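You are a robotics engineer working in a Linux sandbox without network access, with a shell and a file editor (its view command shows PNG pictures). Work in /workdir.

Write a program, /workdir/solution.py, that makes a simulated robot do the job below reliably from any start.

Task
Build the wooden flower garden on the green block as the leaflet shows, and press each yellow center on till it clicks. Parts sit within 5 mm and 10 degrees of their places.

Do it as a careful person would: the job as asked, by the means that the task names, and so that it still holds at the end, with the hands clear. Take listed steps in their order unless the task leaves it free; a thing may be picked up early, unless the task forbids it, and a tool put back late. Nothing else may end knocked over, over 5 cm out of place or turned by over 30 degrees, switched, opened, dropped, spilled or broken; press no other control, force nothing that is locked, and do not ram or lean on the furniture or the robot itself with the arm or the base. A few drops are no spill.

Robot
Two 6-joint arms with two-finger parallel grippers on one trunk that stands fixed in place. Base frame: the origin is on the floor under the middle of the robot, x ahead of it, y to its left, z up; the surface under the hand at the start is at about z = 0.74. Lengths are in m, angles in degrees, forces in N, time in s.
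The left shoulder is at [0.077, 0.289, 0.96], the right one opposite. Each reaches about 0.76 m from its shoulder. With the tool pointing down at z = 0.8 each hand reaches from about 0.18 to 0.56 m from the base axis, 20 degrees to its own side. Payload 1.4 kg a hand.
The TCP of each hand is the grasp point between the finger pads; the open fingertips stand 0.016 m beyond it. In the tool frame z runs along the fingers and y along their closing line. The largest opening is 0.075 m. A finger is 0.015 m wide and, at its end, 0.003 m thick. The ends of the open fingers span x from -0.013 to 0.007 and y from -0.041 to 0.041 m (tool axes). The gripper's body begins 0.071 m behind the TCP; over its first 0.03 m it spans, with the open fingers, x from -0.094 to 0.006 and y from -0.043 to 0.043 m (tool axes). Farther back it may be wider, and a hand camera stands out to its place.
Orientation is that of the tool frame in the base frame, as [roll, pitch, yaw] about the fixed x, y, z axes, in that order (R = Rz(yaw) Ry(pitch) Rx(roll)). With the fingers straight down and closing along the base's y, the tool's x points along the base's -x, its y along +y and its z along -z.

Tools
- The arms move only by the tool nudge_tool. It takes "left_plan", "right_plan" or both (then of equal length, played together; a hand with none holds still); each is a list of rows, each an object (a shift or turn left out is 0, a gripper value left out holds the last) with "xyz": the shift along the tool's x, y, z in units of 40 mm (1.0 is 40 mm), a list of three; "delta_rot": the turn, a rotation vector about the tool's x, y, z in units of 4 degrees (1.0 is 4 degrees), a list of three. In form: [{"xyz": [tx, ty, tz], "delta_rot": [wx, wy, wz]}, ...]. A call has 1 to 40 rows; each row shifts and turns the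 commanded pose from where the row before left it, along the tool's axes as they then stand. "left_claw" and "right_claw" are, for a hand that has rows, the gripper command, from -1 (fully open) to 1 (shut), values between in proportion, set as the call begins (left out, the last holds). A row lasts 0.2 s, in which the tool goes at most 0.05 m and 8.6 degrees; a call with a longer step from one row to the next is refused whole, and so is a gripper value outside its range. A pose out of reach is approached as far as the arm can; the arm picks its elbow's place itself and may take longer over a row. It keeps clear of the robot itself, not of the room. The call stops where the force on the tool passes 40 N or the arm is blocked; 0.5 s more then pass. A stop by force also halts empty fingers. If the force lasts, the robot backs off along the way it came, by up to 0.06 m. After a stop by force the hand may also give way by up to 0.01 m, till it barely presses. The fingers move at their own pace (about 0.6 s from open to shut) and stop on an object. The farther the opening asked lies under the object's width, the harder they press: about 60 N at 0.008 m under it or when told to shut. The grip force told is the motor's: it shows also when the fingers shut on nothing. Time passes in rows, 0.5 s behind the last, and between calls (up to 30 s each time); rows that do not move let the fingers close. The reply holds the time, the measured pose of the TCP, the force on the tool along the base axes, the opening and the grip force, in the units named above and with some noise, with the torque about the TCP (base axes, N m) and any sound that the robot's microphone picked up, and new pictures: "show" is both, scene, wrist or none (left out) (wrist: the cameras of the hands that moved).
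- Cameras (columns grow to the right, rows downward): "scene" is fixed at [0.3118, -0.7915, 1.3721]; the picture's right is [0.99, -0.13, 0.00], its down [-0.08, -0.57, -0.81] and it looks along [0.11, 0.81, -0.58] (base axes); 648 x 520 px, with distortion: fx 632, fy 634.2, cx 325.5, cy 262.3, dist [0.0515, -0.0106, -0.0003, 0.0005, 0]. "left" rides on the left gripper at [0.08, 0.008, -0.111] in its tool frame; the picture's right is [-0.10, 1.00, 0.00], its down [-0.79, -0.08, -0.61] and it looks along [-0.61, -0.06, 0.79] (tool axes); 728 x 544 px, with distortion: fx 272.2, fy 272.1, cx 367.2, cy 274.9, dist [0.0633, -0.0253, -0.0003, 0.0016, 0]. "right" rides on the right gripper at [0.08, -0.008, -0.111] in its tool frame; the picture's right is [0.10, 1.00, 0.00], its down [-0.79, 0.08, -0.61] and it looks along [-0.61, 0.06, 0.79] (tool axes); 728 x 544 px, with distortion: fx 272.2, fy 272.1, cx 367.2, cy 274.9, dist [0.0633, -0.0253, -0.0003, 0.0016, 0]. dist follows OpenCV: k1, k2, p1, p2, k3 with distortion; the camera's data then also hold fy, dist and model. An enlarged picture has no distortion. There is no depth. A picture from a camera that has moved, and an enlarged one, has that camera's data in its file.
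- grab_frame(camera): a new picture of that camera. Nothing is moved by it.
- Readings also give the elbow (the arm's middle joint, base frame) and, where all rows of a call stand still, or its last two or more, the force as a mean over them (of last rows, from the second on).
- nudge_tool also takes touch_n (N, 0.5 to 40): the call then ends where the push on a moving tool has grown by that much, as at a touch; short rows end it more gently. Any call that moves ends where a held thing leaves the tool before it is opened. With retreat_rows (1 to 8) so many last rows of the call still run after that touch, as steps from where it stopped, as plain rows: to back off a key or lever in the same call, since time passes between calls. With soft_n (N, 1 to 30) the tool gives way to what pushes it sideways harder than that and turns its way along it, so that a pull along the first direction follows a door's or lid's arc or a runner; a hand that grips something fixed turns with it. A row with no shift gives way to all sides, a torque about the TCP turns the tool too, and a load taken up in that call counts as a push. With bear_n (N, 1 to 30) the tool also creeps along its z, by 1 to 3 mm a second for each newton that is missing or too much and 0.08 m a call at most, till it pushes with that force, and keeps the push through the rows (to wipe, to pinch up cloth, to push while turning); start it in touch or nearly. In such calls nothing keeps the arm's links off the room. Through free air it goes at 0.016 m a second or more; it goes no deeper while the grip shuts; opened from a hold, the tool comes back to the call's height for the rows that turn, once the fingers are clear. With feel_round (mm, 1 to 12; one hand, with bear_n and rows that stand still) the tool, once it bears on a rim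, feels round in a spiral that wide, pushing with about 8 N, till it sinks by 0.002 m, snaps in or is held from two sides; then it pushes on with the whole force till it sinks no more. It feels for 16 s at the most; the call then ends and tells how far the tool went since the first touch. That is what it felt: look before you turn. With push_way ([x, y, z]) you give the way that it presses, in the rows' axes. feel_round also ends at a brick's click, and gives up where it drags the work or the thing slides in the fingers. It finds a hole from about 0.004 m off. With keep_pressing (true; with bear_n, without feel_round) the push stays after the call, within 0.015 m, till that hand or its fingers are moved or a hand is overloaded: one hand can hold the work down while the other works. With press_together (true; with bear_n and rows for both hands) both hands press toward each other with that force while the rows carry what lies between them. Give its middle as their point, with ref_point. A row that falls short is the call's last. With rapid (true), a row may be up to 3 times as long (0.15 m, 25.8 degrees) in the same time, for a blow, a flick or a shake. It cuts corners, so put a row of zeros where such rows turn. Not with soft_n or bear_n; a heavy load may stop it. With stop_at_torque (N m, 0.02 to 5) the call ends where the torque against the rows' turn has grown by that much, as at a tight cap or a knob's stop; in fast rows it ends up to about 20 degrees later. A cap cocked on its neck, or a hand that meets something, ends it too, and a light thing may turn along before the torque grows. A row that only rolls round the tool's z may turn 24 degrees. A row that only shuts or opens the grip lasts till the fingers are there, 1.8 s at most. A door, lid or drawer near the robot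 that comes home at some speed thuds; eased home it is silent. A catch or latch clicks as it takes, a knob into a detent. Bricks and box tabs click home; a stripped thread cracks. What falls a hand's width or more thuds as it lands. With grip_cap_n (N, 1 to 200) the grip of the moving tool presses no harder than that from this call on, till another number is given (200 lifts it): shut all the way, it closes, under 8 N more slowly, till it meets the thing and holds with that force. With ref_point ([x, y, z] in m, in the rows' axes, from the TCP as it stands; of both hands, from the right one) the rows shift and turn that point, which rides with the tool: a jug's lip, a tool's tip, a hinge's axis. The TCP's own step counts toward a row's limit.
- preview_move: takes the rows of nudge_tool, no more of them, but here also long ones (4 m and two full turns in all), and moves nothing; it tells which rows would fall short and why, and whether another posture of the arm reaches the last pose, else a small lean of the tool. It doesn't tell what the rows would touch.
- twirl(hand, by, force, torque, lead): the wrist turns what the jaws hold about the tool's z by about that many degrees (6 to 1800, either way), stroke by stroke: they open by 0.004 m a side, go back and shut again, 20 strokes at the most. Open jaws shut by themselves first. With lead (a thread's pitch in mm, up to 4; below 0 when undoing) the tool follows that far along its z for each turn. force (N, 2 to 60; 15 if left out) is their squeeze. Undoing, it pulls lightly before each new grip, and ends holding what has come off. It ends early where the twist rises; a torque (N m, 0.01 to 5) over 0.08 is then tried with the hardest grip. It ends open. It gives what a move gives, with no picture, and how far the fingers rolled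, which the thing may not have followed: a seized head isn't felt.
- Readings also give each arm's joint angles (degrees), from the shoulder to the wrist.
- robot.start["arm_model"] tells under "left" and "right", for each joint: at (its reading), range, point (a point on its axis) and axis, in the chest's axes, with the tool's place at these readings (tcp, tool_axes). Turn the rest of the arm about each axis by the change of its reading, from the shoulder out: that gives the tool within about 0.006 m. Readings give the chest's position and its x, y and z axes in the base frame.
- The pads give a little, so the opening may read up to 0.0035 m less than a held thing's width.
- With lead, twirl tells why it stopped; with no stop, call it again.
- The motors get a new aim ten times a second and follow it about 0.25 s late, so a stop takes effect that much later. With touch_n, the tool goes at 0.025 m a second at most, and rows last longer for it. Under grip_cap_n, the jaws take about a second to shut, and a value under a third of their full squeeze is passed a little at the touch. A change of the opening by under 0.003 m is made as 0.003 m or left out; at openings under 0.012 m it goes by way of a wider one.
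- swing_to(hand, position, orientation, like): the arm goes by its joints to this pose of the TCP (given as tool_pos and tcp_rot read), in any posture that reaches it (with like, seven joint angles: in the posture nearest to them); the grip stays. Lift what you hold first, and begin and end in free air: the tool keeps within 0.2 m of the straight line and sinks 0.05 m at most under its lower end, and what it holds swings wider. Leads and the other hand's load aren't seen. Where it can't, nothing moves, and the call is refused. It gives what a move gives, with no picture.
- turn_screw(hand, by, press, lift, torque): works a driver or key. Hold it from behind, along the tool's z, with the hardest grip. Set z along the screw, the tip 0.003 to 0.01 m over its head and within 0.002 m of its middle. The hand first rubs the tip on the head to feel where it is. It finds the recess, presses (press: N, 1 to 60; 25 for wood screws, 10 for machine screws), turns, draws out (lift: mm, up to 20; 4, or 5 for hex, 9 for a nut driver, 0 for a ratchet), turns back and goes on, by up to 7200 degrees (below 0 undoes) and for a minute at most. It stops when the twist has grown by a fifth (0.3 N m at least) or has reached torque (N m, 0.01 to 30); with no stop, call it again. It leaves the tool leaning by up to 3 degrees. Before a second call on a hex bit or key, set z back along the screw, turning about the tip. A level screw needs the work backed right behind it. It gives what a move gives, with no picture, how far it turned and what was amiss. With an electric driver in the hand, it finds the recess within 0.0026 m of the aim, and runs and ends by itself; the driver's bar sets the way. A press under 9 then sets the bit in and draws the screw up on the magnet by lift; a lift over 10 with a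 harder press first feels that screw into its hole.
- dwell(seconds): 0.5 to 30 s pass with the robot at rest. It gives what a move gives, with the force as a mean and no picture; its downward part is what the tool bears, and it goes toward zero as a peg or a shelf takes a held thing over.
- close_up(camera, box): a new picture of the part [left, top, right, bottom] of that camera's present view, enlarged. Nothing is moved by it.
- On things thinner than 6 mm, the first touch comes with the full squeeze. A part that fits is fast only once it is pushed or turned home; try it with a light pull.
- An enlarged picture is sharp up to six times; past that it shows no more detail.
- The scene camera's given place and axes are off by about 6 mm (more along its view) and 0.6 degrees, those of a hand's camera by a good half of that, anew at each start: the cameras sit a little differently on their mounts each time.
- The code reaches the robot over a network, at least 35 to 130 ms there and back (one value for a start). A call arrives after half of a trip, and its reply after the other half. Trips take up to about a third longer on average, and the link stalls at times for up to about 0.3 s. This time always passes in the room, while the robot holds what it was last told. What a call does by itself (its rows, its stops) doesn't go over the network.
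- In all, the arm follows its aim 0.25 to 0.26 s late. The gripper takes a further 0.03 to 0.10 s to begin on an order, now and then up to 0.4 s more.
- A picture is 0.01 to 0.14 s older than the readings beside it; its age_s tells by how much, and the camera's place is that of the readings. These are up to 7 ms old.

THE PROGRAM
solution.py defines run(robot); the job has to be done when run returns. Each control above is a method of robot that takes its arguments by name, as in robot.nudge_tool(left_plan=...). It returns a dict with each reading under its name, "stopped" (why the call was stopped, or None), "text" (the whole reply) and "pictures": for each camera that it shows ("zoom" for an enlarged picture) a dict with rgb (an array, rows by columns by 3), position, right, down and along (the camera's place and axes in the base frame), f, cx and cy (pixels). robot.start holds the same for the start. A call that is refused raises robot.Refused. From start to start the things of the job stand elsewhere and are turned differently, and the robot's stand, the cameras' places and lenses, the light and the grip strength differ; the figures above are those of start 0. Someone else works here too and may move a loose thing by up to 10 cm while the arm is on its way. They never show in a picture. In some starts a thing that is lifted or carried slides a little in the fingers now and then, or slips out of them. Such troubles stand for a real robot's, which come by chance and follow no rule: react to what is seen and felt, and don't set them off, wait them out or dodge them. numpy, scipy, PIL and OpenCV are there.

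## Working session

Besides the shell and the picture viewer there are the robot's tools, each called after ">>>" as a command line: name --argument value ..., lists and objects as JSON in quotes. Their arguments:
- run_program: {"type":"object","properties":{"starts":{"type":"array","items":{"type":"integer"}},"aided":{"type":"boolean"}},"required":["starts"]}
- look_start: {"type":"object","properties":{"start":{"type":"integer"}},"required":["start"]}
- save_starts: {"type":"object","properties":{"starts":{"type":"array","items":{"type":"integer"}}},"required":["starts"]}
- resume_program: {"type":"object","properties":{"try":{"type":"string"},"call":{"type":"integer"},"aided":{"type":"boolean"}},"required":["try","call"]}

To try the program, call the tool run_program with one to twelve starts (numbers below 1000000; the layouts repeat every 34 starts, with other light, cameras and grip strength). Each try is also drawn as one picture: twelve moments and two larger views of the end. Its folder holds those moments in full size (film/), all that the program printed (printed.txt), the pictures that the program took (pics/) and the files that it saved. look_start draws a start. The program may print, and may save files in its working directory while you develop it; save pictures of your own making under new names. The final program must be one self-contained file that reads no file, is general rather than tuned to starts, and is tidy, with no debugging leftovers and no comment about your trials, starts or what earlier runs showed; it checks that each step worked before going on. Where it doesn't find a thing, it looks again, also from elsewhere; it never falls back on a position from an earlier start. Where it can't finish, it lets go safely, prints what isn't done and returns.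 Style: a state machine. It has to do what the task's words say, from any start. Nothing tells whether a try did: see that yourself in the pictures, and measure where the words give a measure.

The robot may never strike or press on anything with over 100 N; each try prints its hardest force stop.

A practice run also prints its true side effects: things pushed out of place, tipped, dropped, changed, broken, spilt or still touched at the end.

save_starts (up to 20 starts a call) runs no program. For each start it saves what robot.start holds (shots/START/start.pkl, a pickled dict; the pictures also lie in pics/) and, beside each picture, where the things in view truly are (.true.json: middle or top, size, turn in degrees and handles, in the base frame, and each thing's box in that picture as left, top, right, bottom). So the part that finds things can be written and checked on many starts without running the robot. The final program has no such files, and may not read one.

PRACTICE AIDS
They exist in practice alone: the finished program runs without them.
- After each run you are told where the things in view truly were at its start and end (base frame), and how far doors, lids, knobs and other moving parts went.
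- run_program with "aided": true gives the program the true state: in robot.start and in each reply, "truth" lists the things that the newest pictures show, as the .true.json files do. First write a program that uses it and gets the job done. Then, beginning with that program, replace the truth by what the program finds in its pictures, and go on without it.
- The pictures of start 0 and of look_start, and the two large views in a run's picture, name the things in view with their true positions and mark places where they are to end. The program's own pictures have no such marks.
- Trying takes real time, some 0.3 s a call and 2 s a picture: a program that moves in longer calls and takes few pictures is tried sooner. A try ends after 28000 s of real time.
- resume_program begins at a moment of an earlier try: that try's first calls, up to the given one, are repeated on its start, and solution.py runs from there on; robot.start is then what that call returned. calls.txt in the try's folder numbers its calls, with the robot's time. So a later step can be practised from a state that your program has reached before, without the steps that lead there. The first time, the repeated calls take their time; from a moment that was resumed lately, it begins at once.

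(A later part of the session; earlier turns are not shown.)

```bash
cd /workdir && cat src/d_belief.py src/e_arm.py src/f_things.py
```

```text
# --------------------------------------------------------------------------
# What the program believes: one Kalman filter over arms, cameras and things
# --------------------------------------------------------------------------

class Belief:
    def __init__(self):
        self.frames, self.cov = [], np.zeros((0, 0))

    def admit(self, frame, size):
        self.frames.append(frame)
        self.cov = np.pad(self.cov, (0, size))
        return slice(len(self.cov) - size, len(self.cov))

    def relation(self, camera, body):
        """The body's pose in the camera's frame, its covariance, and the gain of a sight of it."""
        T = inv(camera.world()) @ body.world()
        levers = body.levers() - carry(T) @ camera.levers()
        cov = levers @ self.cov @ levers.T + spread(0.1, 0.08)
        return T, cov, self.cov @ levers.T @ inv(cov)

    def learn(self, camera, body, fit, for_good=True):
        """Take in a fit; if not for good, it moves the estimates but makes them no surer."""
        T, cov, gain = self.relation(camera, body)
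        step = gain @ pose_twist(inv(T) @ fit.T)
        for frame in self.frames:
            frame.correct(step[frame.slot])
        if for_good:
            self.cov -= gain @ (cov - fit.cov) @ gain.T
            self.cov = (self.cov + self.cov.T) / 2


class Frame:
    """An uncertain pose within a parent frame, or within the base frame."""

    def __init__(self, belief, size=6):
        self.belief, self.slot = belief, belief.admit(self, size)
        self.parent, self.local = None, np.eye(4)

    def put(self, parent, local, cov):
        """Forget what was known and start again from this pose."""
        self.parent, self.local = parent, local
        self.belief.cov[self.slot, :] = self.belief.cov[:, self.slot] = 0
        self.doubt(cov)

    def doubt(self, cov):
        self.belief.cov[self.slot, self.slot] += cov

    def world(self):
        return self.parent.world() @ self.local if self.parent else self.local

    def levers(self):
        """How this frame's twist depends on all that the filter estimates."""
        levers = carry(self.local) @ self.parent.levers() if self.parent else np.zeros((6, len(self.belief.cov)))
        levers[:, self.slot] += np.eye(6)
        return levers

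    def correct(self, step):
        self.local = self.local @ twist_pose(step)

# --------------------------------------------------------------------------
# An arm: moving it in spite of soft joints, and knowing where it truly is
# --------------------------------------------------------------------------

FULL_OPENING = 0.075
FRICTION_LAG = np.array([[-0.2, -0.85, -0.45, -0.45, -0.33, -0.35], [0.13, 0.6, 0.6, 0.25, 0.27, 0.28]]) * DEG
STIFFNESS = np.array([80, 80, 80, 10, 10, 10.0])  # of the joints, in N m per radian
BACKLASH = np.array([0.115, 0.04, 0.01, 0.02, 0.05, 0.045]) * DEG
SAG = np.array([0, 0.045, 0, 0.45, 0.7, 0]) * DEG
WANDER = np.array([0.07, 0.05, 0.05, 0.1, 0.1, 0.12]) * DEG
ARM_DOUBT = np.diag(np.r_[np.array([1.5, 1.5, 1.5, 2.2, 2.2, 2.2, 0, 0.04, 0.04, 0.25, 0.4, 0]) * DEG, WANDER,
                          np.full(3, 4 * MM), np.full(3, 0.6 * DEG)] ** 2)


def weight_torques(q, side):
    """Roughly what the arm's own weight puts on each joint, in N m."""
    joints, T = arm_chain(q, side)
    masses = np.vstack([joints, apply(T, [-0.04, 0, -0.1])]) @ rot_z(side * q[0])
    levers = [[12.3, 6.2, 7.0, 6.9][k:] @ (masses[k + 1:] - masses[k]) for k in range(4)]
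    return np.array([0, *(lever[0] for lever in levers[:3]), -side * levers[3][1] * np.cos(q[1:4].sum()), 0])


def push_torques(q, side, point, force):
    """The joint torques that make a point of the tool frame push with a force."""
    places = np.array([apply(forward(q + step, side), point) for step in np.vstack([np.zeros(6), np.eye(6) * 1e-5])])
    return (places[1:] - places[0]) @ force / 1e-5


class Arm(Frame):
    """The tool's frame.

    The filter estimates what the readings miss: per joint an offset, a sag under
    weight and an error that wanders with the posture, and the shoulder's true pose.
    """

    def __init__(self, robot, belief, name):
        super().__init__(belief, 24)
        self.robot, self.name, self.side = robot, name, 1 if name == 'right' else -1
        self.errors = np.r_[np.zeros(6), SAG, np.zeros(12)]
        self.doubt(ARM_DOUBT)
        self.lag, self.loose, self.burden, self.q = FRICTION_LAG.copy(), np.zeros(6), np.zeros(6), None
        self.clicks = 0
        self.read(robot.start)
        self.aim, self.adrift = self.told, False

    def true_pose(self, q, errors=None):
        offset, sag, wander, mount = (self.errors if errors is None else errors).reshape(4, 6)
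        T = forward(q + self.loose + offset + wander + sag * (weight_torques(q, self.side) + self.burden), self.side)
        return shifted(twist_pose(mount) @ shifted(T, -shoulder(self.side)), shoulder(self.side))

    def posture(self, T, rounds=3):
        """The readings at which the tool is truly at T, or None out of reach."""
        told = T
        for _ in range(rounds):
            q = inverse(told, self.side)
            if q is None:
                return None
            told = told @ inv(self.true_pose(q)) @ T
        return inverse(told, self.side)

    def world(self):
        return self.true_pose(self.q)

    def levers(self):
        levers, back = np.zeros((6, len(self.belief.cov))), inv(self.world())
        levers[:, self.slot] = np.transpose([pose_twist(back @ self.true_pose(self.q, self.errors + step)) / 1e-5
                                             for step in np.eye(24) * 1e-5])
        return levers

    def correct(self, step):
        self.errors = self.errors + step

    def arrive(self, q):
        """Account for a change of the joint readings."""
        if self.q is not None:
            self.loose = np.clip(self.loose - (q - self.q), -BACKLASH, BACKLASH)
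            travel = np.abs(q - self.q)
            kept = np.exp(-travel.max() / (25 * DEG)) * (1 - 0.25 * np.minimum(travel / (0.3 * DEG), 1))
            own = np.arange(12, 18) + self.slot.start
            self.errors[12:18] *= kept
            self.belief.cov[own, :] *= kept[:, None]
            self.belief.cov[:, own] *= kept
            self.belief.cov[own, own] += (1 - kept ** 2) * WANDER ** 2
        self.q = q

    def read(self, reply):
        name = self.name
        turn = Rotation.from_euler('xyz', reply[name + '_tcp_rot'], degrees=True).as_matrix()
        self.told = pose(reply[name + '_tool_pos'], turn)
        q = inverse(self.told, self.side)
        self.arrive(np.delete(reply[name + '_joint angles'], 2) * DEG if q is None else q)
        self.opening, self.squeeze = reply[name + '_opening'], reply[name + '_finger_force']
        self.force, self.reply = np.array(reply[name + '_ft_force']), reply
        self.clicks += any(line.startswith('heard') and ('snap' in line or 'click' in line)
                           for line in reply['text'].splitlines())

    def send(self, aims, still=0, **options):
        """Take the commanded pose through the aims, one row each.  False if that was cut short."""
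        aims = list(aims) + [aims[-1] if len(aims) else self.aim] * still
        for first in range(0, len(aims), 40):
            rows = []
            for aim in aims[first:first + 40]:
                step = pose_twist(inv(self.aim) @ aim)
                rows.append({'xyz': (step[:3] / 0.04).tolist(), 'delta_rot': (step[3:] / (4 * DEG)).tolist()})
                self.aim = aim
            self.read(self.robot.nudge_tool(**{self.name + '_plan': rows}, **options))
            if self.reply['stopped'] or 'out of reach' in self.reply['text']:
                self.aim, self.adrift = self.told, True
                return False
        return True

    def resync(self):
        """A stop leaves the commanded pose unknown; this sets it anew.  Free air only."""
        told, reply, name = self.told, self.reply, self.name
        self.read(self.robot.swing_to(hand=name, position=reply[name + '_tool_pos'],
                                      orientation=reply[name + '_tcp_rot'], like=reply[name + '_joint angles']))
        self.aim = told

    def follow(self, path, stride, free, **options):
        """Go through joint postures.  Each command leads by its joint's lag, which is learnt in free air."""
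        here, command = self.q, inverse(self.aim, self.side)
        command, aims = here if command is None else command, [self.aim]
        for goal in path:
            self.arrive(here)
            travel, forth = np.abs(goal - here), (goal > here).astype(int)
            lead = np.where(travel > 0.04 * DEG, self.lag[forth, range(6)], command - here)
            for target, length in ((here + lead, 0.04), (goal + lead, stride)):
                ends = [forward(command + (target - command) * share, self.side) for share in np.linspace(0, 1, 5)]
                steps = np.array([pose_twist(inv(a) @ b) for a, b in zip(ends, ends[1:])])
                rows = 4 * max(norm(steps[:, :3], axis=1).max(), norm(steps[:, 3:], axis=1).max() / 3.3) / length
                shares = np.linspace(0, 1, int(rows) + 2)[1:] if rows > 0.002 else []
                aims += [forward(command + (target - command) * share, self.side) for share in shares]
                command = target
            start, here = here, goal
        done = self.send(aims[1:], **{'still': 1, **options})
        if done and free:
            slid = (travel > 0.3 * DEG) & ((self.q - start) * (goal - start) > 0)
            self.lag[forth, range(6)] += 0.4 * slid * np.clip(goal - self.q, -0.8 * DEG, 0.8 * DEG)
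            self.lag = np.clip(self.lag, FRICTION_LAG - 2 * DEG, FRICTION_LAG + 2 * DEG)
        return done

# --------------------------------------------------------------------------
# The things of the job
# --------------------------------------------------------------------------

HOLE_DEPTH = 18
CELL = 2 * MM


class Rest:
    """A way in which a shape can lie, tilted by so many degrees, and its coloured footprint from above."""

    def __init__(self, shape, colour, tilt, symmetry):
        turn, self.symmetry = rot_y(tilt * DEG), 1 if 0 < tilt < 180 else symmetry
        self.T = pose([0, 0, TABLE - (shape.points @ turn[2]).min()], turn)
        lumps = [apply(self.T, shape.points[lump]) for lump, own in zip(shape.lumps, shape.colours) if own == colour]
        corners = np.vstack(lumps)
        middle = (corners.min(0) + corners.max(0)) / 2
        self.T[:2, 3] -= middle[:2]
        self.height = (middle[2] + corners[:, 2].max()) / 2
        self.lumps = [(lump - middle)[:, :2] for lump in lumps]
        self.reach = max(norm(lump, axis=1).max() for lump in self.lumps)
        steps = int(np.ceil(2 * np.pi / self.symmetry * self.reach / (7 * MM)))
        self.yaws = np.arange(steps) * 2 * np.pi / self.symmetry / steps
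        rivals = 1 if self.symmetry > 1 else 2 if self.reach > 0.04 else 10  # a footprint leaves these turns open
        self.rival_turns = np.arange(rivals) * 2 * np.pi / rivals

    @functools.lru_cache(maxsize=None)
    def stamp(self, yaw):
        """A filter that answers 1 where the colour fills the footprint and not the band around it."""
        half = int(self.reach / CELL) + 7
        inside = np.zeros((2 * half + 1, 2 * half + 1), np.uint8)
        for lump in self.lumps:
            cells = lump @ rot_z(yaw)[:2, :2].T / CELL + half
            cv2.fillConvexPoly(inside, cv2.convexHull(np.int32(cells[:, ::-1] * 8)), 1, shift=3)
        away = cv2.distanceTransform(1 - inside, cv2.DIST_L2, 3)
        band = (away > 2) & (away < 6)
        return np.float32(inside / inside.sum() - band / band.sum())


class Kind:
    """What things of a kind share.  Symmetry is the number of equal turns about the upright axis.

    It lies on the table at one of the tilts, and after a fall also at one of the tumbles (degrees).
    The swivel is how many degrees it may turn about its axis between the pads.
    """

    def __init__(self, shape, colour, symmetry, holds=(), tilts=(0,), tumbles=(), swivel=0):
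        self.shape, self.colour, self.symmetry, self.holds, self.swivel = shape, colour, symmetry, holds, swivel
        self.support = 0.5 if colour == 'wood' else 0.68
        self.rests, self.tumbles = ([Rest(shape, colour, tilt, symmetry) for tilt in some] for some in (tilts, tumbles))


# The place of the finger pads (mm), the hand's heading (degrees), the width (mm), and how much of the part is hidden.
Hold = collections.namedtuple('Hold', 'pads heading width cost', defaults=[0])

ROUND = 24
KINDS = {
    'lawn': Kind(LAWN, 'lawn', 1),
    'holder': Kind(HOLDER, 'wood', 1),
    'fence': Kind(fence_shape(), 'white', 2, [Hold((x, 0, 47), 0, 6, (x - 9) ** 2 / 900) for x in range(-54, 19, 18)],
                  tilts=()),
    'toadstool': Kind(TOADSTOOL, 'red', ROUND, [Hold((0, 0, 36), 0, 32)], tilts=(0, 72.5, 95)),
    'leaf': Kind(leaf_shape(), 'green', 2, [Hold((0, 0, 8), 90, 60), Hold((17, 0, 8), 0, 20),
                                            Hold((-17, 0, 8), 0, 20, 2)], swivel=6),
    'center': Kind(CENTER, 'yellow', ROUND, [Hold((0, 0, 9), 0, 19)], tumbles=(22, 90, 180)),
    **{name + ' stem': Kind(stem_shape(height), 'green', ROUND, [Hold((0, 0, height - 36), 0, 8)], tilts=(),
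                            tumbles=[94 if name == 'short' else 88]) for name, height in STEM_HEIGHTS.items()},
    **{colour + ' blossom': Kind(blossom_shape(colour), colour, 6, [Hold((0, 0, 8), 90, 55)], swivel=3)
       for colour in ('pink', 'purple', 'red')},
}


class Thing(Frame):
    """A block or part.  Its parent is the hand or thing that carries it; on the table it has none."""

    def __init__(self, belief, name):
        super().__init__(belief)
        self.name, self.kind, self.shape = name, KINDS[name], KINDS[name].shape
        self.eyes, self.placed, self.packed, self.fallen = [], False, name in HOLDER_PLACES, False

    @property
    def found(self):
        return bool(self.eyes) and (not isinstance(self.parent, Thing) or self.parent.found)

    @property
    def certain(self):
        """Seen from two places well apart, which rules out a likeness printed on the leaflet."""
        return self.found and (self.parent is not None or norm(np.ptp(self.eyes, axis=0)) > 0.04)

    @property
    def upright(self):
        return tilt_of(self.world()) < 25 * DEG

    @property
    def rests(self):
        return self.kind.rests + self.kind.tumbles * self.fallen

    def forget(self):
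        """It is not where it was believed to be, and so perhaps neither is the holder that it stood in."""
        self.eyes = []
        if self.packed and self.parent:
            self.parent.eyes = []

    def lose(self):
        """It has fallen, and may lie anywhere and anyhow."""
        self.eyes, self.placed, self.packed, self.fallen = [], False, False, True

    def lay(self, T, shift=60, turn=25):
        """Believe it to lie on the table at T, give or take so many mm and degrees."""
        self.put(None, T, np.zeros((6, 6)))
        self.stir(shift, turn)

    def stir(self, shift=2, turn=3):
        """Allow for a loose thing having been nudged."""
        if self.parent is None:
            lever = carry(pose(self.local[:3, 3] - apply(self.local, self.shape.middle), self.local[:3, :3]))
            rise, rock = (min(shift, 4), min(turn, 8)) if self.fallen else (0.3, 0.15 if self.upright else 1.5)
            self.doubt(lever @ spread([shift, shift, rise], [rock, rock, turn]) @ lever.T)
        elif self.packed:
            self.doubt(spread(0.6, np.array([0.5, 0.1, 0.15] if self.name == 'fence' else 0.85) * min(turn, 5)))

    def handy(self):
        """The pose to grip it at.  The fence has play in the holder and is tipped away from the stems."""
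        if self.name != 'fence' or not self.packed:
            return self.world()
        return self.world() @ at_mm(z=9) @ pose(turn=rot_x(4 * DEG)) @ at_mm(z=-9)

    def cloud(self):
        return apply(self.world(), self.shape.cloud)


def solids(things, *but):
    """The shapes and poses of all that may be in a camera's way."""
    return [(TRUNK_PLATE, np.eye(4))] + [(thing.shape, thing.world()) for thing in things
                                         if thing.found and thing not in but]
```

```bash
cd /workdir && cat src/c_vision.py src/g_sight.py
```

```text
# --------------------------------------------------------------------------
# Pictures, and fitting outlines to them
# --------------------------------------------------------------------------

# Hue (degrees) from, to; saturation from, to; and how gradually the saturation counts.
COLOURS = {
    'purple': (-115, -45, 0.26, 1.1, 0.1),
    'pink': (-46, -3, 0.22, 0.64, 0.1),
    'red': (-13, 12, 0.58, 1.1, 0.14),
    'wood': (19, 41, 0.39, 0.72, 0.3),
    'yellow': (33, 64, 0.46, 1.1, 0.15),
    'lawn': (55, 94, 0.30, 1.1, 0.1),
    'green': (91, 160, 0.22, 1.1, 0.1),
}


SOFT = 0.3 * MM  # how far from a rounded edge the light may put it


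def ramp(x, at, width):
    return np.clip(0.5 + (x - at) / width, 0, 1)


def likeness(rgb, colour, lenient=False):
    """From 0 to 1, how well each pixel (floats of 0 to 255) has the named colour, if lenient also in tinted light."""
    hue, sat, value = cv2.split(cv2.cvtColor(np.float32(rgb) / 255, cv2.COLOR_RGB2HSV))
    if colour == 'white':
        return (1 - ramp(sat, 0.35, 0.25)) * ramp(value, 0.2, 0.08)
    if colour in ('dark', 'hole'):
        return 1 - ramp(value, value.min(axis=1, keepdims=True) * 0.5 + value.max(axis=1, keepdims=True) * 0.5, 0.05)
    first, last, pale, vivid, soft = COLOURS[colour]
    if lenient:
        first, last, pale, vivid = first - 13, last + 13, pale * 0.5, vivid + 0.15
    if colour == 'green':  # deep shade turns it olive
        first = first - 34 * (1 - ramp(value, 0.27, 0.16))
    off = np.abs(wrap(hue - (first + last) / 2, 360))
    return ((1 - ramp(off, (last - first) / 2, 6)) * ramp(sat, pale, soft) * (1 - ramp(sat, vivid, 0.1))
            * ramp(value * sat, 0.022, 0.016))


class Picture:
    def __init__(self, data):
        self.rgb = np.float32(data['rgb'])
        self.height, self.width = self.rgb.shape[:2]
        self.f = data['f']
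        self.K = np.array([[self.f, 0, data['cx'] - 0.5], [0, data.get('fy', self.f), data['cy'] - 0.5], [0, 0, 1.0]])
        self.dist = np.array(data.get('dist', np.zeros(5)), float)
        u, _, v = np.linalg.svd(np.array([data['right'], data['down'], data['along']], float).T)
        self.told = pose(data['position'], u @ v)
        self.masks = {}

    def project(self, points):
        """Pixels of points that are given in the camera's frame."""
        depth = np.maximum(points[..., 2], 1e-3)
        x, y = points[..., 0] / depth, points[..., 1] / depth
        r = np.minimum(x * x + y * y, 3.2)
        k1, k2, p1, p2, k3 = self.dist
        gain = 1 + r * (k1 + r * (k2 + r * k3))
        return np.stack([self.K[0, 0] * (x * gain + 2 * p1 * x * y + p2 * (r + 2 * x * x)) + self.K[0, 2],
                         self.K[1, 1] * (y * gain + p1 * (r + 2 * y * y) + 2 * p2 * x * y) + self.K[1, 2]], -1)

    def rays(self, pixels):
        flat = cv2.undistortPointsIter(np.asarray(pixels, float).reshape(-1, 1, 2), self.K, self.dist,
                                       None, None, (3, 25, 1e-6))[:, 0]
        return unit(np.c_[flat, np.ones(len(flat))])

    def shows(self, pixels, border=3):
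        return ((pixels > border).all(-1) & (pixels[..., 0] < self.width - 1 - border)
                & (pixels[..., 1] < self.height - 1 - border))

    def mask(self, colour):
        if colour not in self.masks:
            self.masks[colour] = likeness(cv2.GaussianBlur(self.rgb, (0, 0), 0.7), colour) > 0.5
        return self.masks[colour]

    def edges(self, pixels, normals, reach, colour, crease):
        """Offsets along the normals at which the colour ends, or just changes at a crease; else nan."""
        step, depth = 0.5, int(min(7 + self.f / 150, 18))
        end = np.ceil(reach.max() + depth * step + 1)
        ticks = np.arange(-end, end + 0.1, step)
        grid = np.float32(pixels[:, None] + normals[:, None] * ticks[None, :, None])
        along = np.float32(normals[:, None, ::-1] * [1, -1])
        cuts = sum(cv2.remap(self.rgb, grid + along * k, None, cv2.INTER_LINEAR, borderMode=cv2.BORDER_REPLICATE)
                   for k in (-1, 0, 1)) / 3
        light, change = cuts.sum(2) + 10, colour == 'ridge'
        brightening = np.roll(light, -5, 1) / np.roll(light, 5, 1)
        for lenient in (False, True)[:(colour != 'ridge') + (colour in COLOURS)]:
            like = likeness(cuts, colour, lenient)
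            inside = np.max([np.roll(like, k, 1) for k in range(3, depth + 1)], 0)
            outside = np.mean([np.roll(like, -k, 1) for k in range(4, 8)], 0)
            if colour == 'green':  # the lawn behind a green part is much the lighter
                outside *= 1 - ramp(brightening, 1.35, 0.3)
            if colour == 'lawn' and lenient:  # it tints its own shadow
                outside *= ramp(brightening, 0.5, 0.2)
            step_down = inside - outside * np.where(crease, 0.2, 0.5 if colour == 'white' else 1)[:, None]
            change = np.maximum(change, step_down * (0.6 if lenient else 1))
        slope = norm(gaussian_filter1d(cuts, 1.6, axis=1, order=1), axis=2)
        peak = (slope >= np.roll(slope, 1, 1)) & (slope > np.roll(slope, -1, 1))
        valid = peak & (change > 0.3) & (slope > 1.0) & (np.abs(ticks) <= reach[:, None]) & self.shows(grid, 2)
        score = valid * change * slope * np.exp(-(ticks / reach[:, None]) ** 2)
        rows, best = np.arange(len(pixels)), np.clip(score.argmax(1), 1, len(ticks) - 2)
        before, at, after = (slope[rows, best + k] for k in (-1, 0, 1))
        offset = ticks[best] + step * 0.5 * (before - after) / (before - 2 * at + after - 1e-6)
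        strongest = (slope * (np.abs(ticks - ticks[best, None]) < depth * step * 0.7)).max(1)
        return np.where((score[rows, best] > 0) & (at > 0.6 * strongest), offset, np.nan)


def cone(points):
    """Outline of a convex lump from the origin: corner numbers and outward plane normals."""
    rays = unit(points)
    axis = unit(rays.mean(0))
    across = unit(np.cross(axis, [0.3, 0.9, 0.1]))
    flat = np.c_[rays @ across, rays @ np.cross(axis, across)] / np.maximum(rays @ axis, 0.02)[:, None]
    order = cv2.convexHull(np.float32(flat * 1000), returnPoints=False).ravel()
    normals = unit(np.cross(rays[order], rays[np.roll(order, -1)]))
    return order, normals * -np.sign((normals @ axis).sum())


def covered(points, hulls, margin):
    """Which points (camera frame) lie in line with one of the cones, or within an angle of it."""
    rays, hidden = unit(points), np.zeros(len(points), bool)
    for normals in hulls:
        hidden |= (rays @ normals.T).max(1) < margin
    return hidden


class Outline:
    """Points on the outline of a shape at pose T in a picture's camera frame, where no screen hides it."""

    def __init__(self, picture, shape, T, screens=()):
        corners = apply(T, shape.points)
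        rays = unit(corners)
        groups = [(shape.lumps, shape.colours, False)]
        if T[:3, 2] @ unit(corners.mean(0)) < -0.2:
            groups += [(shape.tops, shape.colours, True), (shape.rims, ['hole'] * len(shape.rims), False)]
        loops, bodies = [], []
        for pieces, colours, crease in groups:
            hulls = [cone(corners[piece]) for piece in pieces]
            bodies = bodies or [normals for _, normals in hulls]
            for k, (order, normals) in enumerate(hulls):
                others = [other for j, (_, other) in enumerate(hulls) if j != k]
                loops.append((pieces[k][order], normals, colours[k], others, crease))
        found = []
        for first, normals, colour, others, crease in loops:
            ends = corners[first], corners[np.roll(first, -1)]
            run = np.r_[0, np.cumsum(norm(rays[first] - rays[np.roll(first, -1)], axis=1))]
            count = int(np.clip(run[-1] * picture.f / (12 if len(shape.ridges) else 4), 14, 500))
            at = (np.arange(count) + 0.5) * run[-1] / count
            edge = np.searchsorted(run, at) - 1
            way = (ends[1] - ends[0])[edge]
            points = ends[0][edge] + way * ((at - run[edge]) / np.diff(run)[edge])[:, None]
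            beside = unit(points) + normals[edge] * 2 / picture.f
            keep = ~covered(beside, others, 0) & (points[:, 2] > 0.015)
            if crease:
                keep &= covered(points, bodies, -1.0 / picture.f)
            found.append((points[keep], way[keep], normals[edge][keep], np.full(keep.sum(), colour, object),
                          np.full(keep.sum(), crease)))
        if len(shape.ridges):
            points = apply(T, shape.ridges[~shape.hides(inv(T)[:3, 3], shape.ridges, -0.2 * MM)])
            way = np.tile(T[:3, 1], (len(points), 1))
            found.append((points, way, unit(np.cross(points, way)), np.full(len(points), 'ridge', object),
                          np.ones(len(points), bool)))
        points, way, normals, colours, creases = (np.concatenate(column) for column in zip(*found))
        pixels = picture.project(points)
        keep = picture.shows(pixels)
        for screen, place in screens:
            back = inv(place)
            keep[keep] = ~screen.hides(back[:3, 3], apply(back, points[keep]), 0.7 * MM + 0.3 / picture.f,
                                       None if shape.colours[-1] == 'dark' else shape.colours[-1])
        points, way, normals = points[keep], way[keep], normals[keep]
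        self.pixels, self.colours, self.creases = pixels[keep], colours[keep], creases[keep]
        self.faint = self.creases | (self.colours != shape.colours[-1])
        across = unit(picture.project(points + 1e-4 * unit(way)) - self.pixels)[:, ::-1] * [1, -1]
        outward = picture.project(points + 1e-4 * normals) - self.pixels
        self.normals = across * np.sign((outward * across).sum(1))[:, None]
        self.picture, self.points, self.T = picture, apply(inv(T), points), T

    def slopes(self):
        """How fast each point moves along its normal with each part of the shape's twist."""
        moved = [self.picture.project(apply(self.T @ twist_pose(step), self.points)) for step in np.eye(6) * 1e-5]
        return ((np.array(moved) - self.pixels) * self.normals).sum(2).T / 1e-5

    def measure(self, reach):
        offsets = np.full(len(self.points), np.nan)
        for colour in set(self.colours):
            own = self.colours == colour
            offsets[own] = self.picture.edges(self.pixels[own], self.normals[own], reach[own], colour,
                                              self.creases[own])
        return offsets


class Fit:
    """The pose T of a shape in the camera's frame that best explains a picture.

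    It weighs in a guess and its covariance, and searches no wider than the covariance
    `scope`.  Afterwards `support` is the share of the outline found where it should be.
    """

    def __init__(self, picture, shape, guess, cov, screens=(), start=None, scope=None):
        self.T = guess if start is None else start
        self.cov, self.support, self.count, self.expected = cov, 0.0, 0, 0
        self.guess, self.trust, self.grain = guess, inv(cov), 0.2 + picture.f / 4000
        self.bevelled, self.scale = len(shape.ridges) > 0, picture.f / norm(apply(self.T, shape.middle))
        for loose in (2.2, 1.3, 0.7, 0.35, 0.15, 0.05, 0.0, 0.0):
            self.outline = Outline(picture, shape, self.T, screens)
            self.expected = len(self.outline.points)
            if self.expected < 6:
                self.support, self.count = 0.0, 0
                return
            slopes = self.outline.slopes()
            doubts = [np.einsum('ij,jk,ik->i', slopes, limit, slopes) for limit in (cov, scope) if limit is not None]
            doubt = np.minimum(np.sqrt(np.min(doubts, 0)), 30) * loose
            self.offsets = self.outline.measure(doubt + 1.5 + 4 * self.grain)
            self.improve(slopes, doubt, 1 if loose else self.support ** 3)

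    def improve(self, slopes, doubt, faith):
        """Robust least squares for the pose and for a slight swelling of the outline."""
        rim = np.isin(self.outline.colours, ('hole', 'ridge'))
        rows = np.c_[slopes, np.where(rim, 0, 0.5 * self.grain)]
        soft = (self.outline.creases | (self.outline.colours == 'hole')) & (self.outline.colours != 'ridge')
        grains = np.hypot(np.where(rim | self.bevelled, 2.0, 1.0) * self.grain, soft * SOFT * self.scale)
        widths = np.maximum(grains * 1.5, doubt * 0.25)
        seen = np.isfinite(self.offsets)
        offsets = np.where(seen, self.offsets, 0)
        prior = np.eye(7)
        prior[:6, :6] = self.trust
        pull = prior @ np.r_[pose_twist(inv(self.T) @ self.guess), 0]
        step = np.zeros(7)
        for slack in (4, 2, 1.3, 1, 1):
            miss = (offsets - rows @ step) / (widths * slack)
            weight = faith * seen / (2 + len(seen) / 60) / np.maximum(grains, widths / 2) ** 2 / (1 + miss ** 2) ** 1.5
            knowledge = rows.T @ (rows * weight[:, None]) + prior
            step = np.linalg.solve(knowledge, rows.T @ (weight * offsets) + pull)
        self.good = good = seen & (np.abs(offsets - rows @ step) < 3 * grains)
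        self.T = self.T @ twist_pose(step)
        self.cov = inv(knowledge)[:6, :6]
        self.count, self.support = int(good.sum()), good.sum() / max((good | ~self.outline.faint).sum(), 1)

    def confirms(self, points, radius):
        """Whether the outline was found around some points of the shape, as far as they are in sight."""
        found = self.good[norm(self.outline.points[:, None] - points, axis=2).min(1) < radius]
        return found.sum() >= max(4, 0.55 * len(found))

# --------------------------------------------------------------------------
# Seeing: keeping the belief in step with the pictures
# --------------------------------------------------------------------------

SEARCH_GRID = np.stack(np.meshgrid(np.arange(0.14, 0.76, CELL), np.arange(-0.66, 0.46, CELL), 0, indexing='ij'),
                       -1)[:, :, 0]


def peaks(answers, least, apart):
    """The cells of the highest few answers."""
    for _ in range(4):
        row, column = np.unravel_index(answers.argmax(), answers.shape)
        if answers[row, column] < least:
            return
        yield row, column
        cv2.circle(answers, (int(column), int(row)), int(apart / CELL) + 2, 0, -1)


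class Hand(Arm):
    """An arm with its camera, whose true mount is found from how the fingers show."""

    def __init__(self, robot, belief, name):
        super().__init__(robot, belief, name)
        picture = Picture(robot.start['pictures'][name])
        self.camera, self.has_bearings = Frame(belief), False
        self.mishaps = []  # tool poses at which something went wrong
        self.dice = np.random.default_rng(0)
        self.camera.put(self, inv(self.told) @ picture.told, spread(3, 0.35))
        guess, cov, _ = belief.relation(self.camera, self)
        palm = Shape('dark', [box((-99, 9), (-70, 70), (-100, -42))])
        fit = Fit(picture, finger_shape(round(self.opening / MM), False), guess, cov, [(palm, guess)])
        if fit.support > 0.5:
            belief.learn(self.camera, self, fit)

    @property
    def shape(self):
        return finger_shape(round(self.opening / MM), True)


class View:
    """One picture of a hand's camera, held against the believed things."""

    def __init__(self, hand, data, things):
        self.hand, self.picture, self.things = hand, Picture(data), things
        self.belief, self.camera = hand.belief, hand.camera

    def screens(self, thing):
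        back, lawn = inv(self.camera.world()), self.things[0]
        others = [(self.hand.shape, self.hand.world()), *solids(self.things, thing)]
        others += [(HOLES, lawn.world())] * (thing.kind.colour == 'green' and lawn.found)
        return [(shape, back @ T) for shape, T in others]

    def sees(self, points, screens):
        """Which points of the camera's frame are in the picture and behind no screen."""
        free = self.picture.shows(self.picture.project(points)) & (points[:, 2] > 0.02)
        for screen, place in screens:
            back = inv(place)
            free[free] = ~screen.hides(back[:3, 3], apply(back, points[free]), 0.5 * MM)
        return free

    def filled(self, thing, T=None):
        """The share of a thing that is in sight, and the share of that which shows its colour."""
        T = inv(self.camera.world()) @ thing.world() if T is None else T
        points = apply(T, thing.shape.core(thing.kind.colour))
        free = self.sees(points + unit(points) * -4 * MM, self.screens(thing))
        if not free.any():
            return 0.0, 0.0
        columns, rows = np.int32(self.picture.project(points[free]) + 0.5).T
        return free.mean(), self.picture.mask(thing.kind.colour)[rows, columns].mean()

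    def fit(self, thing, restarts=0, start=None, least=None):
        """The best fit of a thing near where it is believed to be, or near a start.  None if it is poor."""
        guess, cov, _ = self.belief.relation(self.camera, thing)
        scope = None if start is None else spread(3 + 40 * thing.shape.radius, 4)
        screens, dice = self.screens(thing), self.hand.dice
        best = Fit(self.picture, thing.shape, guess, cov, screens, start, scope)
        for attempt in range(restarts):
            if best.support > 0.96:
                break
            if start is None and (attempt % 3 != 1 or best.support < 0.25):
                around, scatter, scope = guess, cov * (attempt > 0), cov / 6
            elif best.support > 0.25:
                around, scatter, scope = best.T, best.cov * 100, best.cov * 400
            else:
                break
            around = around @ twist_pose(dice.multivariate_normal(np.zeros(6), scatter))
            best = max(best, Fit(self.picture, thing.shape, guess, cov, screens, around, scope),
                       key=lambda fit: fit.count)
        change = pose_twist(inv(guess) @ best.T)
        good = best.support > (least or thing.kind.support) and best.count >= 9 and change @ inv(cov) @ change < 45
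        return best if good else None

    def observe(self, thing, restarts=0, start=None):
        return self.accept(thing, self.fit(thing, restarts, start))

    def glance(self, thing):
        """Let a fit move a thing's estimate, but leave the last word to a closer view."""
        fit = self.fit(thing, 6)
        if fit:
            self.belief.learn(self.camera, thing, fit, for_good=False)
        return fit

    def accept(self, thing, fit):
        """Learn from a fit, if there is one.  A large correction is fitted anew before it counts."""
        if fit and norm(pose_twist(inv(fit.guess) @ fit.T)[3:5]) > 1.5 * DEG:
            self.belief.learn(self.camera, thing, fit, for_good=False)
            fit = self.fit(thing, 6, fit.T) or fit
        if fit:
            self.belief.learn(self.camera, thing, fit)
            thing.eyes.append(self.camera.world()[:3, 3])
        return fit

    def track(self, thing):
        """Observe a loose thing where it was, or else close by."""
        fit = self.observe(thing)
        if not fit and self.filled(thing)[0] > 0.4:
            cov = self.belief.cov.copy()
            thing.stir(6, 8)
            fit = self.fit(thing, 6, least=thing.kind.support + 0.1)
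            if not (fit and self.merit(thing, fit) > 0 and self.accept(thing, fit)):
                self.belief.cov, fit = cov, None
        return fit

    def guesses(self, thing):
        """Sets of rival poses on the table where a thing's colour has the form of its footprint."""
        picture, back = self.picture, inv(self.camera.world())
        mask = np.float32(picture.mask(thing.kind.colour))
        for other in self.things:
            if other.found and other is not thing and other.kind.colour == thing.kind.colour:
                pixels = picture.project(apply(back @ other.world(), other.shape.points))
                for lump in other.shape.lumps:
                    cv2.fillConvexPoly(mask, cv2.convexHull(np.int32(np.clip(pixels[lump], -3000, 3000))), 0)
        ground = SEARCH_GRID.copy()
        for block in self.things[:2]:
            if block.found and thing.fallen:
                over = np.abs(apply(inv(block.world()), SEARCH_GRID + TABLE * UP)) < block.shape.points.max(0)
                ground[over[..., 0] & over[..., 1], 2] = -block.shape.points[:, 2].min()
        for rest in thing.rests:
            grid = apply(back, ground + rest.height * UP)
            above = cv2.remap(mask, np.float32(picture.project(grid)), None, cv2.INTER_LINEAR) * (grid[..., 2] > 0.03)
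            answers = np.array([cv2.filter2D(above, -1, rest.stamp(yaw), borderType=cv2.BORDER_CONSTANT)
                                for yaw in rest.yaws])
            for cell in peaks(answers.max(0), 0.42 if thing.name != 'holder' else 0.3, rest.reach):
                yaw = rest.yaws[answers[:, cell[0], cell[1]].argmax()]
                yield [pose(ground[cell], rot_z(yaw + turn)) @ rest.T for turn in rest.rival_turns]

    def merit(self, thing, fit):
        """How well the picture bears a fit out.  The holder is known best by the stems that stand in it."""
        stems = [other.name for other in self.things if other.packed and 'stem' in other.name]
        if not fit or thing.name != 'holder' or not stems:
            return fit.count * fit.support if fit else 0
        posts = [(*HOLDER_PLACES[name], z) for name in stems for z in range(6, 50, 4)]
        pixels = self.picture.project(apply(fit.T, np.array(posts) * MM))
        columns, rows = np.int32(pixels[self.picture.shows(pixels)] + 0.5).T
        return fit.count * (self.picture.mask('green')[rows, columns].sum() / len(posts) - 0.3)

    def find(self, thing):
        """Search for a thing whose place is not known."""
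        back, holder = inv(self.camera.world()), self.things[1]
        if thing.packed and holder.found:
            thing.put(holder, at_mm(*HOLDER_PLACES[thing.name], -HOLE_DEPTH), np.zeros((6, 6)))
            thing.stir()
            if self.track(thing):
                return True
        finds = []
        for T in itertools.chain.from_iterable(self.guesses(thing)):
            thing.lay(T)
            fit = self.fit(thing, 3, back @ T)
            if self.merit(thing, fit) > 0:
                sight, coloured = self.filled(thing, fit.T)
                if sight > 0.6 and coloured > thing.kind.support - 0.15:
                    finds.append((-self.merit(thing, fit), T, fit.T))
        for _, T, start in sorted(finds, key=COST):
            thing.lay(T)
            if self.observe(thing, 0, start):
                return True
        return False

    def take_bearings(self, lawn):
        """The lawn block tells how far off a hand's readings are.  False if this picture cannot be trusted."""
        if not lawn.found:
            return self.find(lawn)
        if self.accept(lawn, self.fit(lawn, 2, least=0.58 if self.hand.has_bearings else None)):
            return True
        if self.hand.has_bearings and self.filled(lawn)[0] < 0.5:
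            return True
        for rivals in self.guesses(lawn):
            T = min(rivals, key=lambda T: abs(wrap(yaw_of(T) - yaw_of(lawn.world()))))
            start = inv(self.camera.world()) @ T
            for _ in range(2):
                if self.observe(lawn, 3, start):
                    return True
                self.hand.doubt(ARM_DOUBT / 10)
                lawn.doubt(spread([40, 40, 0], [0, 0, 15]))
        return False

    def review(self):
        """Check every thing that is not in a hand or in its place, and search for the missing."""
        if not self.take_bearings(self.things[0]):
            return
        self.hand.has_bearings = True
        loose = [thing for thing in self.things[1:] if not thing.placed and not isinstance(thing.parent, Hand)]
        for thing in loose:
            if thing.found and not self.track(thing):
                sight, coloured = self.filled(thing)
                if sight > 0.6 and coloured < 0.3 or sight > 0.8 and not thing.certain:
                    thing.forget()
        for thing in loose:
            if not thing.found:
                self.find(thing)
```

```bash
cd /workdir && ls runs | tail -14; cat dev/trace.py; cat dev/opt.py dev/mk.sh dev/s.sh; cat dev/q1.py dev/ck.py
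```

```text
022_start30
022_start4
022_start8
023_start1
023_start13
023_start21
023_start30
023_start4
023_start8
mock0
mock1
mock18
mock2
mock4
# dev wrapper: traces states, fits and moves; checkpoints for resume
import copy
TN={'fence':'picket fence','lawn':'lawn block','holder':'stem block','toadstool':'wooden toadstool','leaf':'leaf pair','center':'flower center'}
OUT=open('trace.txt','w'); G=[None]
def say(*a): print(*a,file=OUT,flush=True)
def fm(x,n=1): return '['+' '.join(('%.'+str(n)+'f')%v for v in x)+']'
Spy.__getstate__=lambda s:{'x':0}
Spy.__setstate__=lambda s,d:None
def _ga(s,name):
    if name.startswith('__') or name=='r': raise AttributeError(name)
    def f(**k):
        r=getattr(s.r,name)(**k); s.note(name,k,r); return r
    return f
Spy.__getattr__=_ga
_fit=View.fit
def fit(self,thing,restarts=0,start=None,least=None):
    made=[]; F=globals()['Fit']
    class Rec(F):
        def __init__(s,*a,**k): F.__init__(s,*a,**k); made.append(s)
    globals()['Fit']=Rec
    try: r=_fit(self,thing,restarts,start,least)
    finally: globals()['Fit']=F
    b=r or max(made,key=lambda f:f.count); g=G[0]
    if g and (thing is g.part or thing.placed or thing.name=='lawn'):
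        n=max(i for i,e in enumerate(LOG) if e['pics'] and abs(next(iter(e['pics'].values()))['f']-self.picture.f)<.01)
        LOG[n]['extra'].setdefault('fits',[]).append(dict(name=thing.name,ok=r is not None,T=b.T,guess=b.guess,prior=inv(b.trust),start=start,restarts=restarts,screens=[(next((t.name for t in self.things if t.shape is sh),round(self.hand.opening/MM)),T) for sh,T in self.screens(thing) if sh is not HOLES and sh is not TRUNK_PLATE]))
        say('    #%d %s %s f%d sup %.2f n%d d%s s%s'%(n,'fit' if r else 'FAIL',thing.name,self.picture.f,b.support,b.count,fm(vec(inv(b.guess)@b.T)),fm(sig(b.cov),2)))
    return r
View.fit=fit
_send=Arm.send
def send(self,aims,still=0,**o):
    r=_send(self,aims,still,**o); g=G[0]; t=self.reply['text']
    ex=' '.join(l for l in t.split('\n') if not l.startswith(('left','right','chest','time','stops so')) and 'ictur' not in l)[:200]
    if g and g.now in('line_up','enter','straighten','release','press','grip','set_down') or not r:
        say('    @%d t%.0f'%(len(LOG)-1,self.reply['time']),'off',fm(g.offset()/MM) if self.load and g.step else fm(self.world()[:3,3]/MM),'F',fm(self.force),'op %.1f sq %.0f'%(self.opening/MM,self.squeeze),'' if r else 'STOP',ex if (not r or 'heard' in t) else '')
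    return r
Arm.send=send
def wrap_state(name):
    f=getattr(Gardener,name)
    def g(self):
        self.now=name; G[0]=self
        if name in CHECKPOINTS: rf,self.refusal=self.refusal,None; pickle.dump(self,open('ck%03d.pkl'%(len(LOG)-1),'wb')); self.refusal=rf
        say('%s @%d t%.0f'%(name.upper(),len(LOG)-1,self.hand.reply['time']),*(('%s %s lean %.0f x%.0f cost %.1f%s'%(self.part.name,self.haul.hand.name,self.haul.grip.lean/DEG,self.haul.grip.T[0,3]/MM,self.haul.cost,' RELAY'*(self.haul.spot is not None)),) if name=='approach' else (self.trouble,) if name=='recover' else ()))
        if name=='choose': say('    ',''.join('.?#P'[int(t.found)+int(t.certain)+int(t.placed)] for t in self.things))
        if name=='choose' and sum(s.part is not None for s in self.steps)>=LIMIT: return self.finish
        if name=='enter': say('    =off',fm(self.offset()/MM),'tilt %.1f'%(tilt_of(self.step.goal())/DEG))
        r=f(self)
        if name=='check': say('    =chk',' '.join('%s:%s'%(s.name[:3]+s.name[-1],'?' if not s.verdict else ('!'*(s.verdict!='good')+'%.0f/%.0f'%(wrap(yaw_of(s.part.local),2*np.pi/s.part.kind.symmetry)/DEG if s.part.kind.symmetry<ROUND else tilt_of(s.part.local)/DEG,(s.part.local[2,3]-s.seat[2,3])/MM))) for s in self.flower(self.step)))
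        return r
    g.__name__=name; setattr(Gardener,name,g)
CHECKPOINTS=('choose',); LIMIT=99; RESUME=None
for _n in [n for n in('survey','choose','search','approach','grip','carry','sight','line_up','enter','back_out','straighten','press','release','check','set_down','recover','finish','inspect','put_away','let_go') if hasattr(Gardener,n)]: wrap_state(_n)
def run(robot):
    import types; m=types.ModuleType(__name__); m.__dict__.update(globals()); sys.modules[__name__]=m
    R=Spy(robot)
    try:
        if RESUME:
            g=pickle.load(open(RESUME,'rb'))
            for h in g.hands.values(): h.robot=R
            g.refusal=R.Refused; g.run(g.choose)
        else: g=Gardener(R); g.run(g.survey)
    finally: R.dump()
LIMIT=99
#!/bin/sh
cd /workdir; cat src/*.py dev/xlib.py "$@" > solution.py
#!/bin/sh
# sh dev/s.sh RUN [from to] : compact trace without the harmless hidden-stem fails
python3 /workdir/dev/sm.py "$@" | sed -E 's/ !(shor|midd|long)#[0-9]+\(\.[0-9]+\)//g; s/(\*-?[0-9]+N\([^)]*\))( \*-?[0-9]+N\([^)]*\))+/\1/g' | cut -c1-${W:-330}
from ck import *
def why(sp,hand,T,opening,rise,force=0,floor=TABLE):
    shape, error = finger_shape(round(opening / MM), True), hand.told @ inv(hand.world())
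    heights = apply(T, shape.corners)[:, 2] - floor
    if heights.min() < 0.5 * MM: return ' t'
    if leeway(inverse(error @ T, hand.side)) < 0: return ' .'
    P = [hand.posture(shifted(T, up * UP), 1) for up in (0, rise)]
    if min(map(leeway, P)) < 3 * DEG: return ' ,'
    g=min(sp.gap(shape, shifted(T, up * UP),floor) for up in np.linspace(0, 1.5 * rise, 4))
    if g<2*MM: return ' g'
    if sp.arm_gap(hand,P[0])<2*MM: return ' a'
    if min(body_gap(shape, forward(q, hand.side)) for q in P)<2*MM: return ' b'
    return '%2.0f'%min(sp.cost(hand,T,opening,rise,force,floor),99)
def picks(g,p,leans=None):
    sp=room_for(p,g.things); T=p.world(); print(p.name,T[:3,3]*1000,yaw_of(T)/DEG,tilt_of(T)/DEG)
    for lean in (LEANS if leans is None else leans):
        row=''
        for h in g.able_hands():
            for hold in p.kind.holds:
                gr=Grip(hold,lean,p.shape,T)
                row+=''.join(why(sp,h,S@gr.T,gr.wide,HOVER,0,apply(T,p.shape.points)[:,2].min()) for S in equal_poses(p,T))+' |'
            row+='|'
        print('%3.0f'%(lean/DEG),row)
if __name__=='__main__':
    g=ck(sys.argv[1],sys.argv[2]); p=[p for p in g.things if p.name==sys.argv[3] and not p.placed][-1]
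    picks(g,p,np.r_[LEANS,48*DEG])
    st=next(s for s in g.steps if not s.part); print(hs(plan(st,p,g.able_hands(),g.things)))
    print([(m[:3,3]*1000).round() for h in g.hands.values() for m in h.mishaps])
from devlib import *
import types,io
class Spy: 
    def __setstate__(s,d): pass
class U(pickle.Unpickler):
    def find_class(s,m,n):
        return globals()[n] if n in globals() and m.split('.')[0] not in('numpy','scipy','builtins','collections','copyreg','functools') else super().find_class(m,n)
def ck(run,n): return U(open(f'/workdir/runs/{run}/ck{int(n):03d}.pkl','rb')).load()
def hs(h): return 'None' if h is None or h.hand is None else '%s %s lean %.0f cost %.1f%s'%(h.part.name,h.hand.name,h.grip.lean/DEG,h.cost,'' if h.spot is None else ' RELAY %s'%(h.spot[:2,3]*1000).round())
```

```bash
cd /workdir && W=260 sh dev/s.sh 023_start30 385 470 | head -50; ls runs/023_start30/ck* | tail -12 | xargs -n1 basename | tr '\n' ' '; export OMP_NUM_THREADS=1; python3 dev/q1.py 023_start30 405 center
```

```text
 (-0.3,0.9 t3)>2 *15N(-2,-3) {3/-0 1/0 -4/0 0/1}
@405 center R -17 x3 c7.3: !cent#408(.46) <RECOVER @408 the center cannot be made out> <SEARCH @410>
@412 center R -17 x3 c9.5: <RECOVER @412 there is no free way>
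@412 center R -17 x3 c12.4: <RECOVER @412 there is no free way>
@412 center L -17 x3 c9.7: <SEARCH @414>
@417 center R -17 x3 c14.4: !cent#419(.52) <RECOVER @419 the center cannot be made out> <SEARCH @421> <RECOVER @422 the hand ran into something> <FINISH @425 t740>
ck238.pkl ck283.pkl ck297.pkl ck322.pkl ck358.pkl ck405.pkl ck410.pkl ck412.pkl ck414.pkl ck417.pkl ck421.pkl ck425.pkl center [ 194.49   44.86  740.22] -14.921103778027764 0.015564766512522204
-34  g g , . . . . . . , . . . . . . . . . . . g g g || g g g b b b . . . . . . . . . . , , g g g g g g ||
-26  g g g 8 , . . . g g , . . . . . . . . . . , g g || g g g b b b . . . . . . . . . . , g g g b g g g ||
-17  g g 4 6 b b b g g g g , , , , . . . . . . . g g || g g 5 b b b . . . . . . , , , , , g g g b g g g ||
 -8  g g10 5 b b b g g g g g g g , . . . . . . . g g || g g10 b b b . . . . . . . g g g g g g g b g g g ||
  0  g1112 b b b g g g g g g g g . . . . . . . . b b || g b b b b , . . . . . . . g g g g g g g g b b b ||
  8  g g g g g g g g g g g g g g . . . . . . . . g g || g g g g g . . . . . . . . g g g g g g g g g g g ||
 15  g g g g g g g g g g g g g g . . . . . . . . , g || g g g g g . . . . . . . . , g g g g g g g g g g ||
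 22  g g g g g g g g g g g g g , . . . . . . . . . g || g g g g , . . . . . . . . . g g g g g g g g g g ||
 29  g g g g g g g g g g g g g . . . . . . . . . . g || g g g g . . . . . . . . . . g g g g g g , , g g ||
 35  g g g g g g g g g g g g g . . . . . . . . . . g || g g g g . . . . . . . . . . , g g g g , , . , g ||
 41  g g g g g g g g g g g g g . . . . . . . . . . , || , , , , . . . . . . . . . . . b g g , . . . . , ||
 48  , , , g g g g g g g g g . . . . . . . . . . . . || , , , . . . . . . . . . . . . b b b , . . . . . ||
center right lean -17 cost 7.3
[array([ 441.00, -129.00,  766.00])]
```

```bash
cd /workdir && W=260 sh dev/s.sh 023_start13 | tail -14;  ls runs/023_start13/ck* | tail -12 | xargs -n1 basename | tr '\n' ' '
```

```text
@10 fence R 8 x17 c3.4: S@21 !fenc#22(.82) (-1.0,0.6 t0)>1 {0/0}
@53 toadstool R 0 x0 c2.7: S@62 (0.4,-0.4 t0)>15X S@73 (1.6,0.6 t0)>0 !toad#90(.63) {?} I@90 {1/0}
@92 long stem R 15 x-3 c0.6: S@106 (0.3,-0.8 t0)>0 {1/-1}
@134 middling stem R 8 x-1 c0.3: S@144 (-0.5,0.7 t0)>-1 {0/-0}
@157 short stem R 8 x-1 c0.3: S@167 (0.0,-0.7 t0)>0 {0/0}
@184 leaf R 8 c1.5: S@192 (1.0,-0.1 t0)>40X S@225 (1.1,0.1 t0)>56X S@238 (0.7,-1.2 t0)>39X S@259 !leaf#260(.54) S@261 !leaf#262(.54) S@263 !leaf#264(.55) S@265 !leaf#266(.52) S@267 !leaf#268(.56) S@269 !leaf#270(.55) S@271 !leaf#272(.56) <PUT_AWAY @272> <SET_D
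@279 leaf R -8 x18 c3.4: S@287 (-1.2,-1.2 t0)>0 {0/-0 -0/-0}
@333 leaf R 8 c1.4: S@343 (-0.4,-1.7 t0)>-2 {0/0 -0/-1}
@364 leaf L 29 x-22 c6.0 RELAY:
@366 leaf L 41 c6.4 RELAY: <SEARCH @367> <SEARCH @372> <SEARCH @373> <FINISH @374 t672>
ck092.pkl ck134.pkl ck157.pkl ck184.pkl ck279.pkl ck333.pkl ck364.pkl ck366.pkl ck367.pkl ck372.pkl ck373.pkl ck374.pkl 
```

```bash
cd /workdir && export OMP_NUM_THREADS=1; rm -f dev/t1.png; python3 dev/fv.py 023_start30:407 023_start30:408 023_start30:418 023_start30:419; ls runs/023_start30; grep -n "@42[0-4]" runs/023_start30/trace.txt | cut -c1-300
```

```text
023_start30:407 lawn sup 1.00 n101 [-0.18  0.55 -0.14  0.12  0.04  0.01]
023_start30:407 center sup 0.52 n11 [ 0.37 -2.01 -0.00 -0.00 -0.00 -0.09]
023_start30:408 center sup 0.46 n59 [ 0.52 -1.57  0.04 -0.02  0.00 -0.04]
023_start30:418 lawn sup 0.99 n98 [-0.12 -0.55 -0.50 -0.02 -0.02  0.06]
023_start30:418 center sup 0.57 n12 [ 0.27 -0.50 -0.14  0.43 -0.70  0.14]
023_start30:419 center sup 0.45 n59 [ 1.37 -1.22  0.88 -1.29 -0.57 11.56]
calls.txt
ck010.pkl
ck032.pkl
ck036.pkl
ck055.pkl
ck078.pkl
ck099.pkl
ck120.pkl
ck157.pkl
ck186.pkl
ck188.pkl
ck213.pkl
ck238.pkl
ck283.pkl
ck297.pkl
ck322.pkl
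ck358.pkl
ck405.pkl
ck410.pkl
ck412.pkl
ck414.pkl
ck417.pkl
ck421.pkl
ck425.pkl
film
film.png
i000_left.png
i000_right.png
i000_scene.png
i002_right.png
i003_right.png
i004_right.png
i005_right.png
i006_right.png
i008_left.png
i009_left.png
i010_left.png
i012_right.png
i013_zoom.png
i016_right.png
i021_right.png
i022_zoom.png
i025_right.png
i026_zoom.png
i031_right.png
i032_zoom.png
i033_right.png
i034_zoom.png
i036_right.png
i037_right.png
i038_zoom.png
i041_right.png
i044_right.png
i045_zoom.png
i048_right.png
i049_zoom.png
i054_right.png
i055_zoom.png
i056_right.png
i057_zoom.png
i060_right.png
i065_right.png
i066_zoom.png
i071_right.png
i072_zoom.png
i077_right.png
i078_zoom.png
i079_right.png
i080_zoom.png
i083_right.png
i088_right.png
i089_zoom.png
i092_right.png
i093_zoom.png
i098_right.png
i099_zoom.png
i100_right.png
i101_zoom.png
i104_right.png
i109_right.png
i110_zoom.png
i113_right.png
i114_zoom.png
i119_right.png
i120_zoom.png
i121_right.png
i122_zoom.png
i125_right.png
i128_right.png
i129_zoom.png
i132_right.png
i133_zoom.png
i156_right.png
i157_zoom.png
i158_right.png
i159_zoom.png
i162_right.png
i165_right.png
i166_zoom.png
i169_right.png
i170_zoom.png
i185_right.png
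i186_zoom.png
i188_left.png
i189_left.png
i190_zoom.png
i193_left.png
i196_left.png
i197_zoom.png
i200_left.png
i201_zoom.png
i212_left.png
i213_zoom.png
i214_left.png
i215_zoom.png
i218_left.png
i221_left.png
i222_zoom.png
i227_left.png
i228_zoom.png
i237_left.png
i238_zoom.png
i239_left.png
i240_zoom.png
i243_left.png
i246_left.png
i247_zoom.png
i250_left.png
i251_zoom.png
i254_left.png
i255_zoom.png
i258_left.png
i259_zoom.png
i266_left.png
i267_zoom.png
i272_left.png
i273_zoom.png
i282_left.png
i283_zoom.png
i285_right.png
i286_zoom.png
i289_right.png
i291_right.png
i296_right.png
i297_zoom.png
i298_right.png
i299_zoom.png
i302_right.png
i305_right.png
i306_zoom.png
i309_right.png
i310_zoom.png
i321_right.png
i322_zoom.png
i323_right.png
i324_zoom.png
i330_right.png
i333_right.png
i334_zoom.png
i339_right.png
i340_zoom.png
i357_right.png
i358_zoom.png
i360_left.png
i361_zoom.png
i365_left.png
i368_left.png
i369_zoom.png
i372_left.png
i373_zoom.png
i384_left.png
i385_zoom.png
i390_left.png
i391_zoom.png
i404_left.png
i405_zoom.png
i407_right.png
i408_zoom.png
i410_right.png
i411_right.png
i412_right.png
i414_left.png
i416_right.png
i417_right.png
i418_right.png
i419_zoom.png
i421_right.png
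i422_right.png
i425_right.png
log.pkl
pics
printed.txt
solution.py
trace.txt
1055:CHOOSE @421 t735
1057:SEARCH @421 t735
1058:    @422 t739 off [193.6 37.1 830.3] F [0.8 -0.2 0.0] op 37.0 sq 0 STOP 
1059:RECOVER @422 t739 the hand ran into something
1060:    @423 t740 off [192.5 35.4 831.5] F [-1.1 -0.6 0.5] op 37.0 sq 0 STOP 
```

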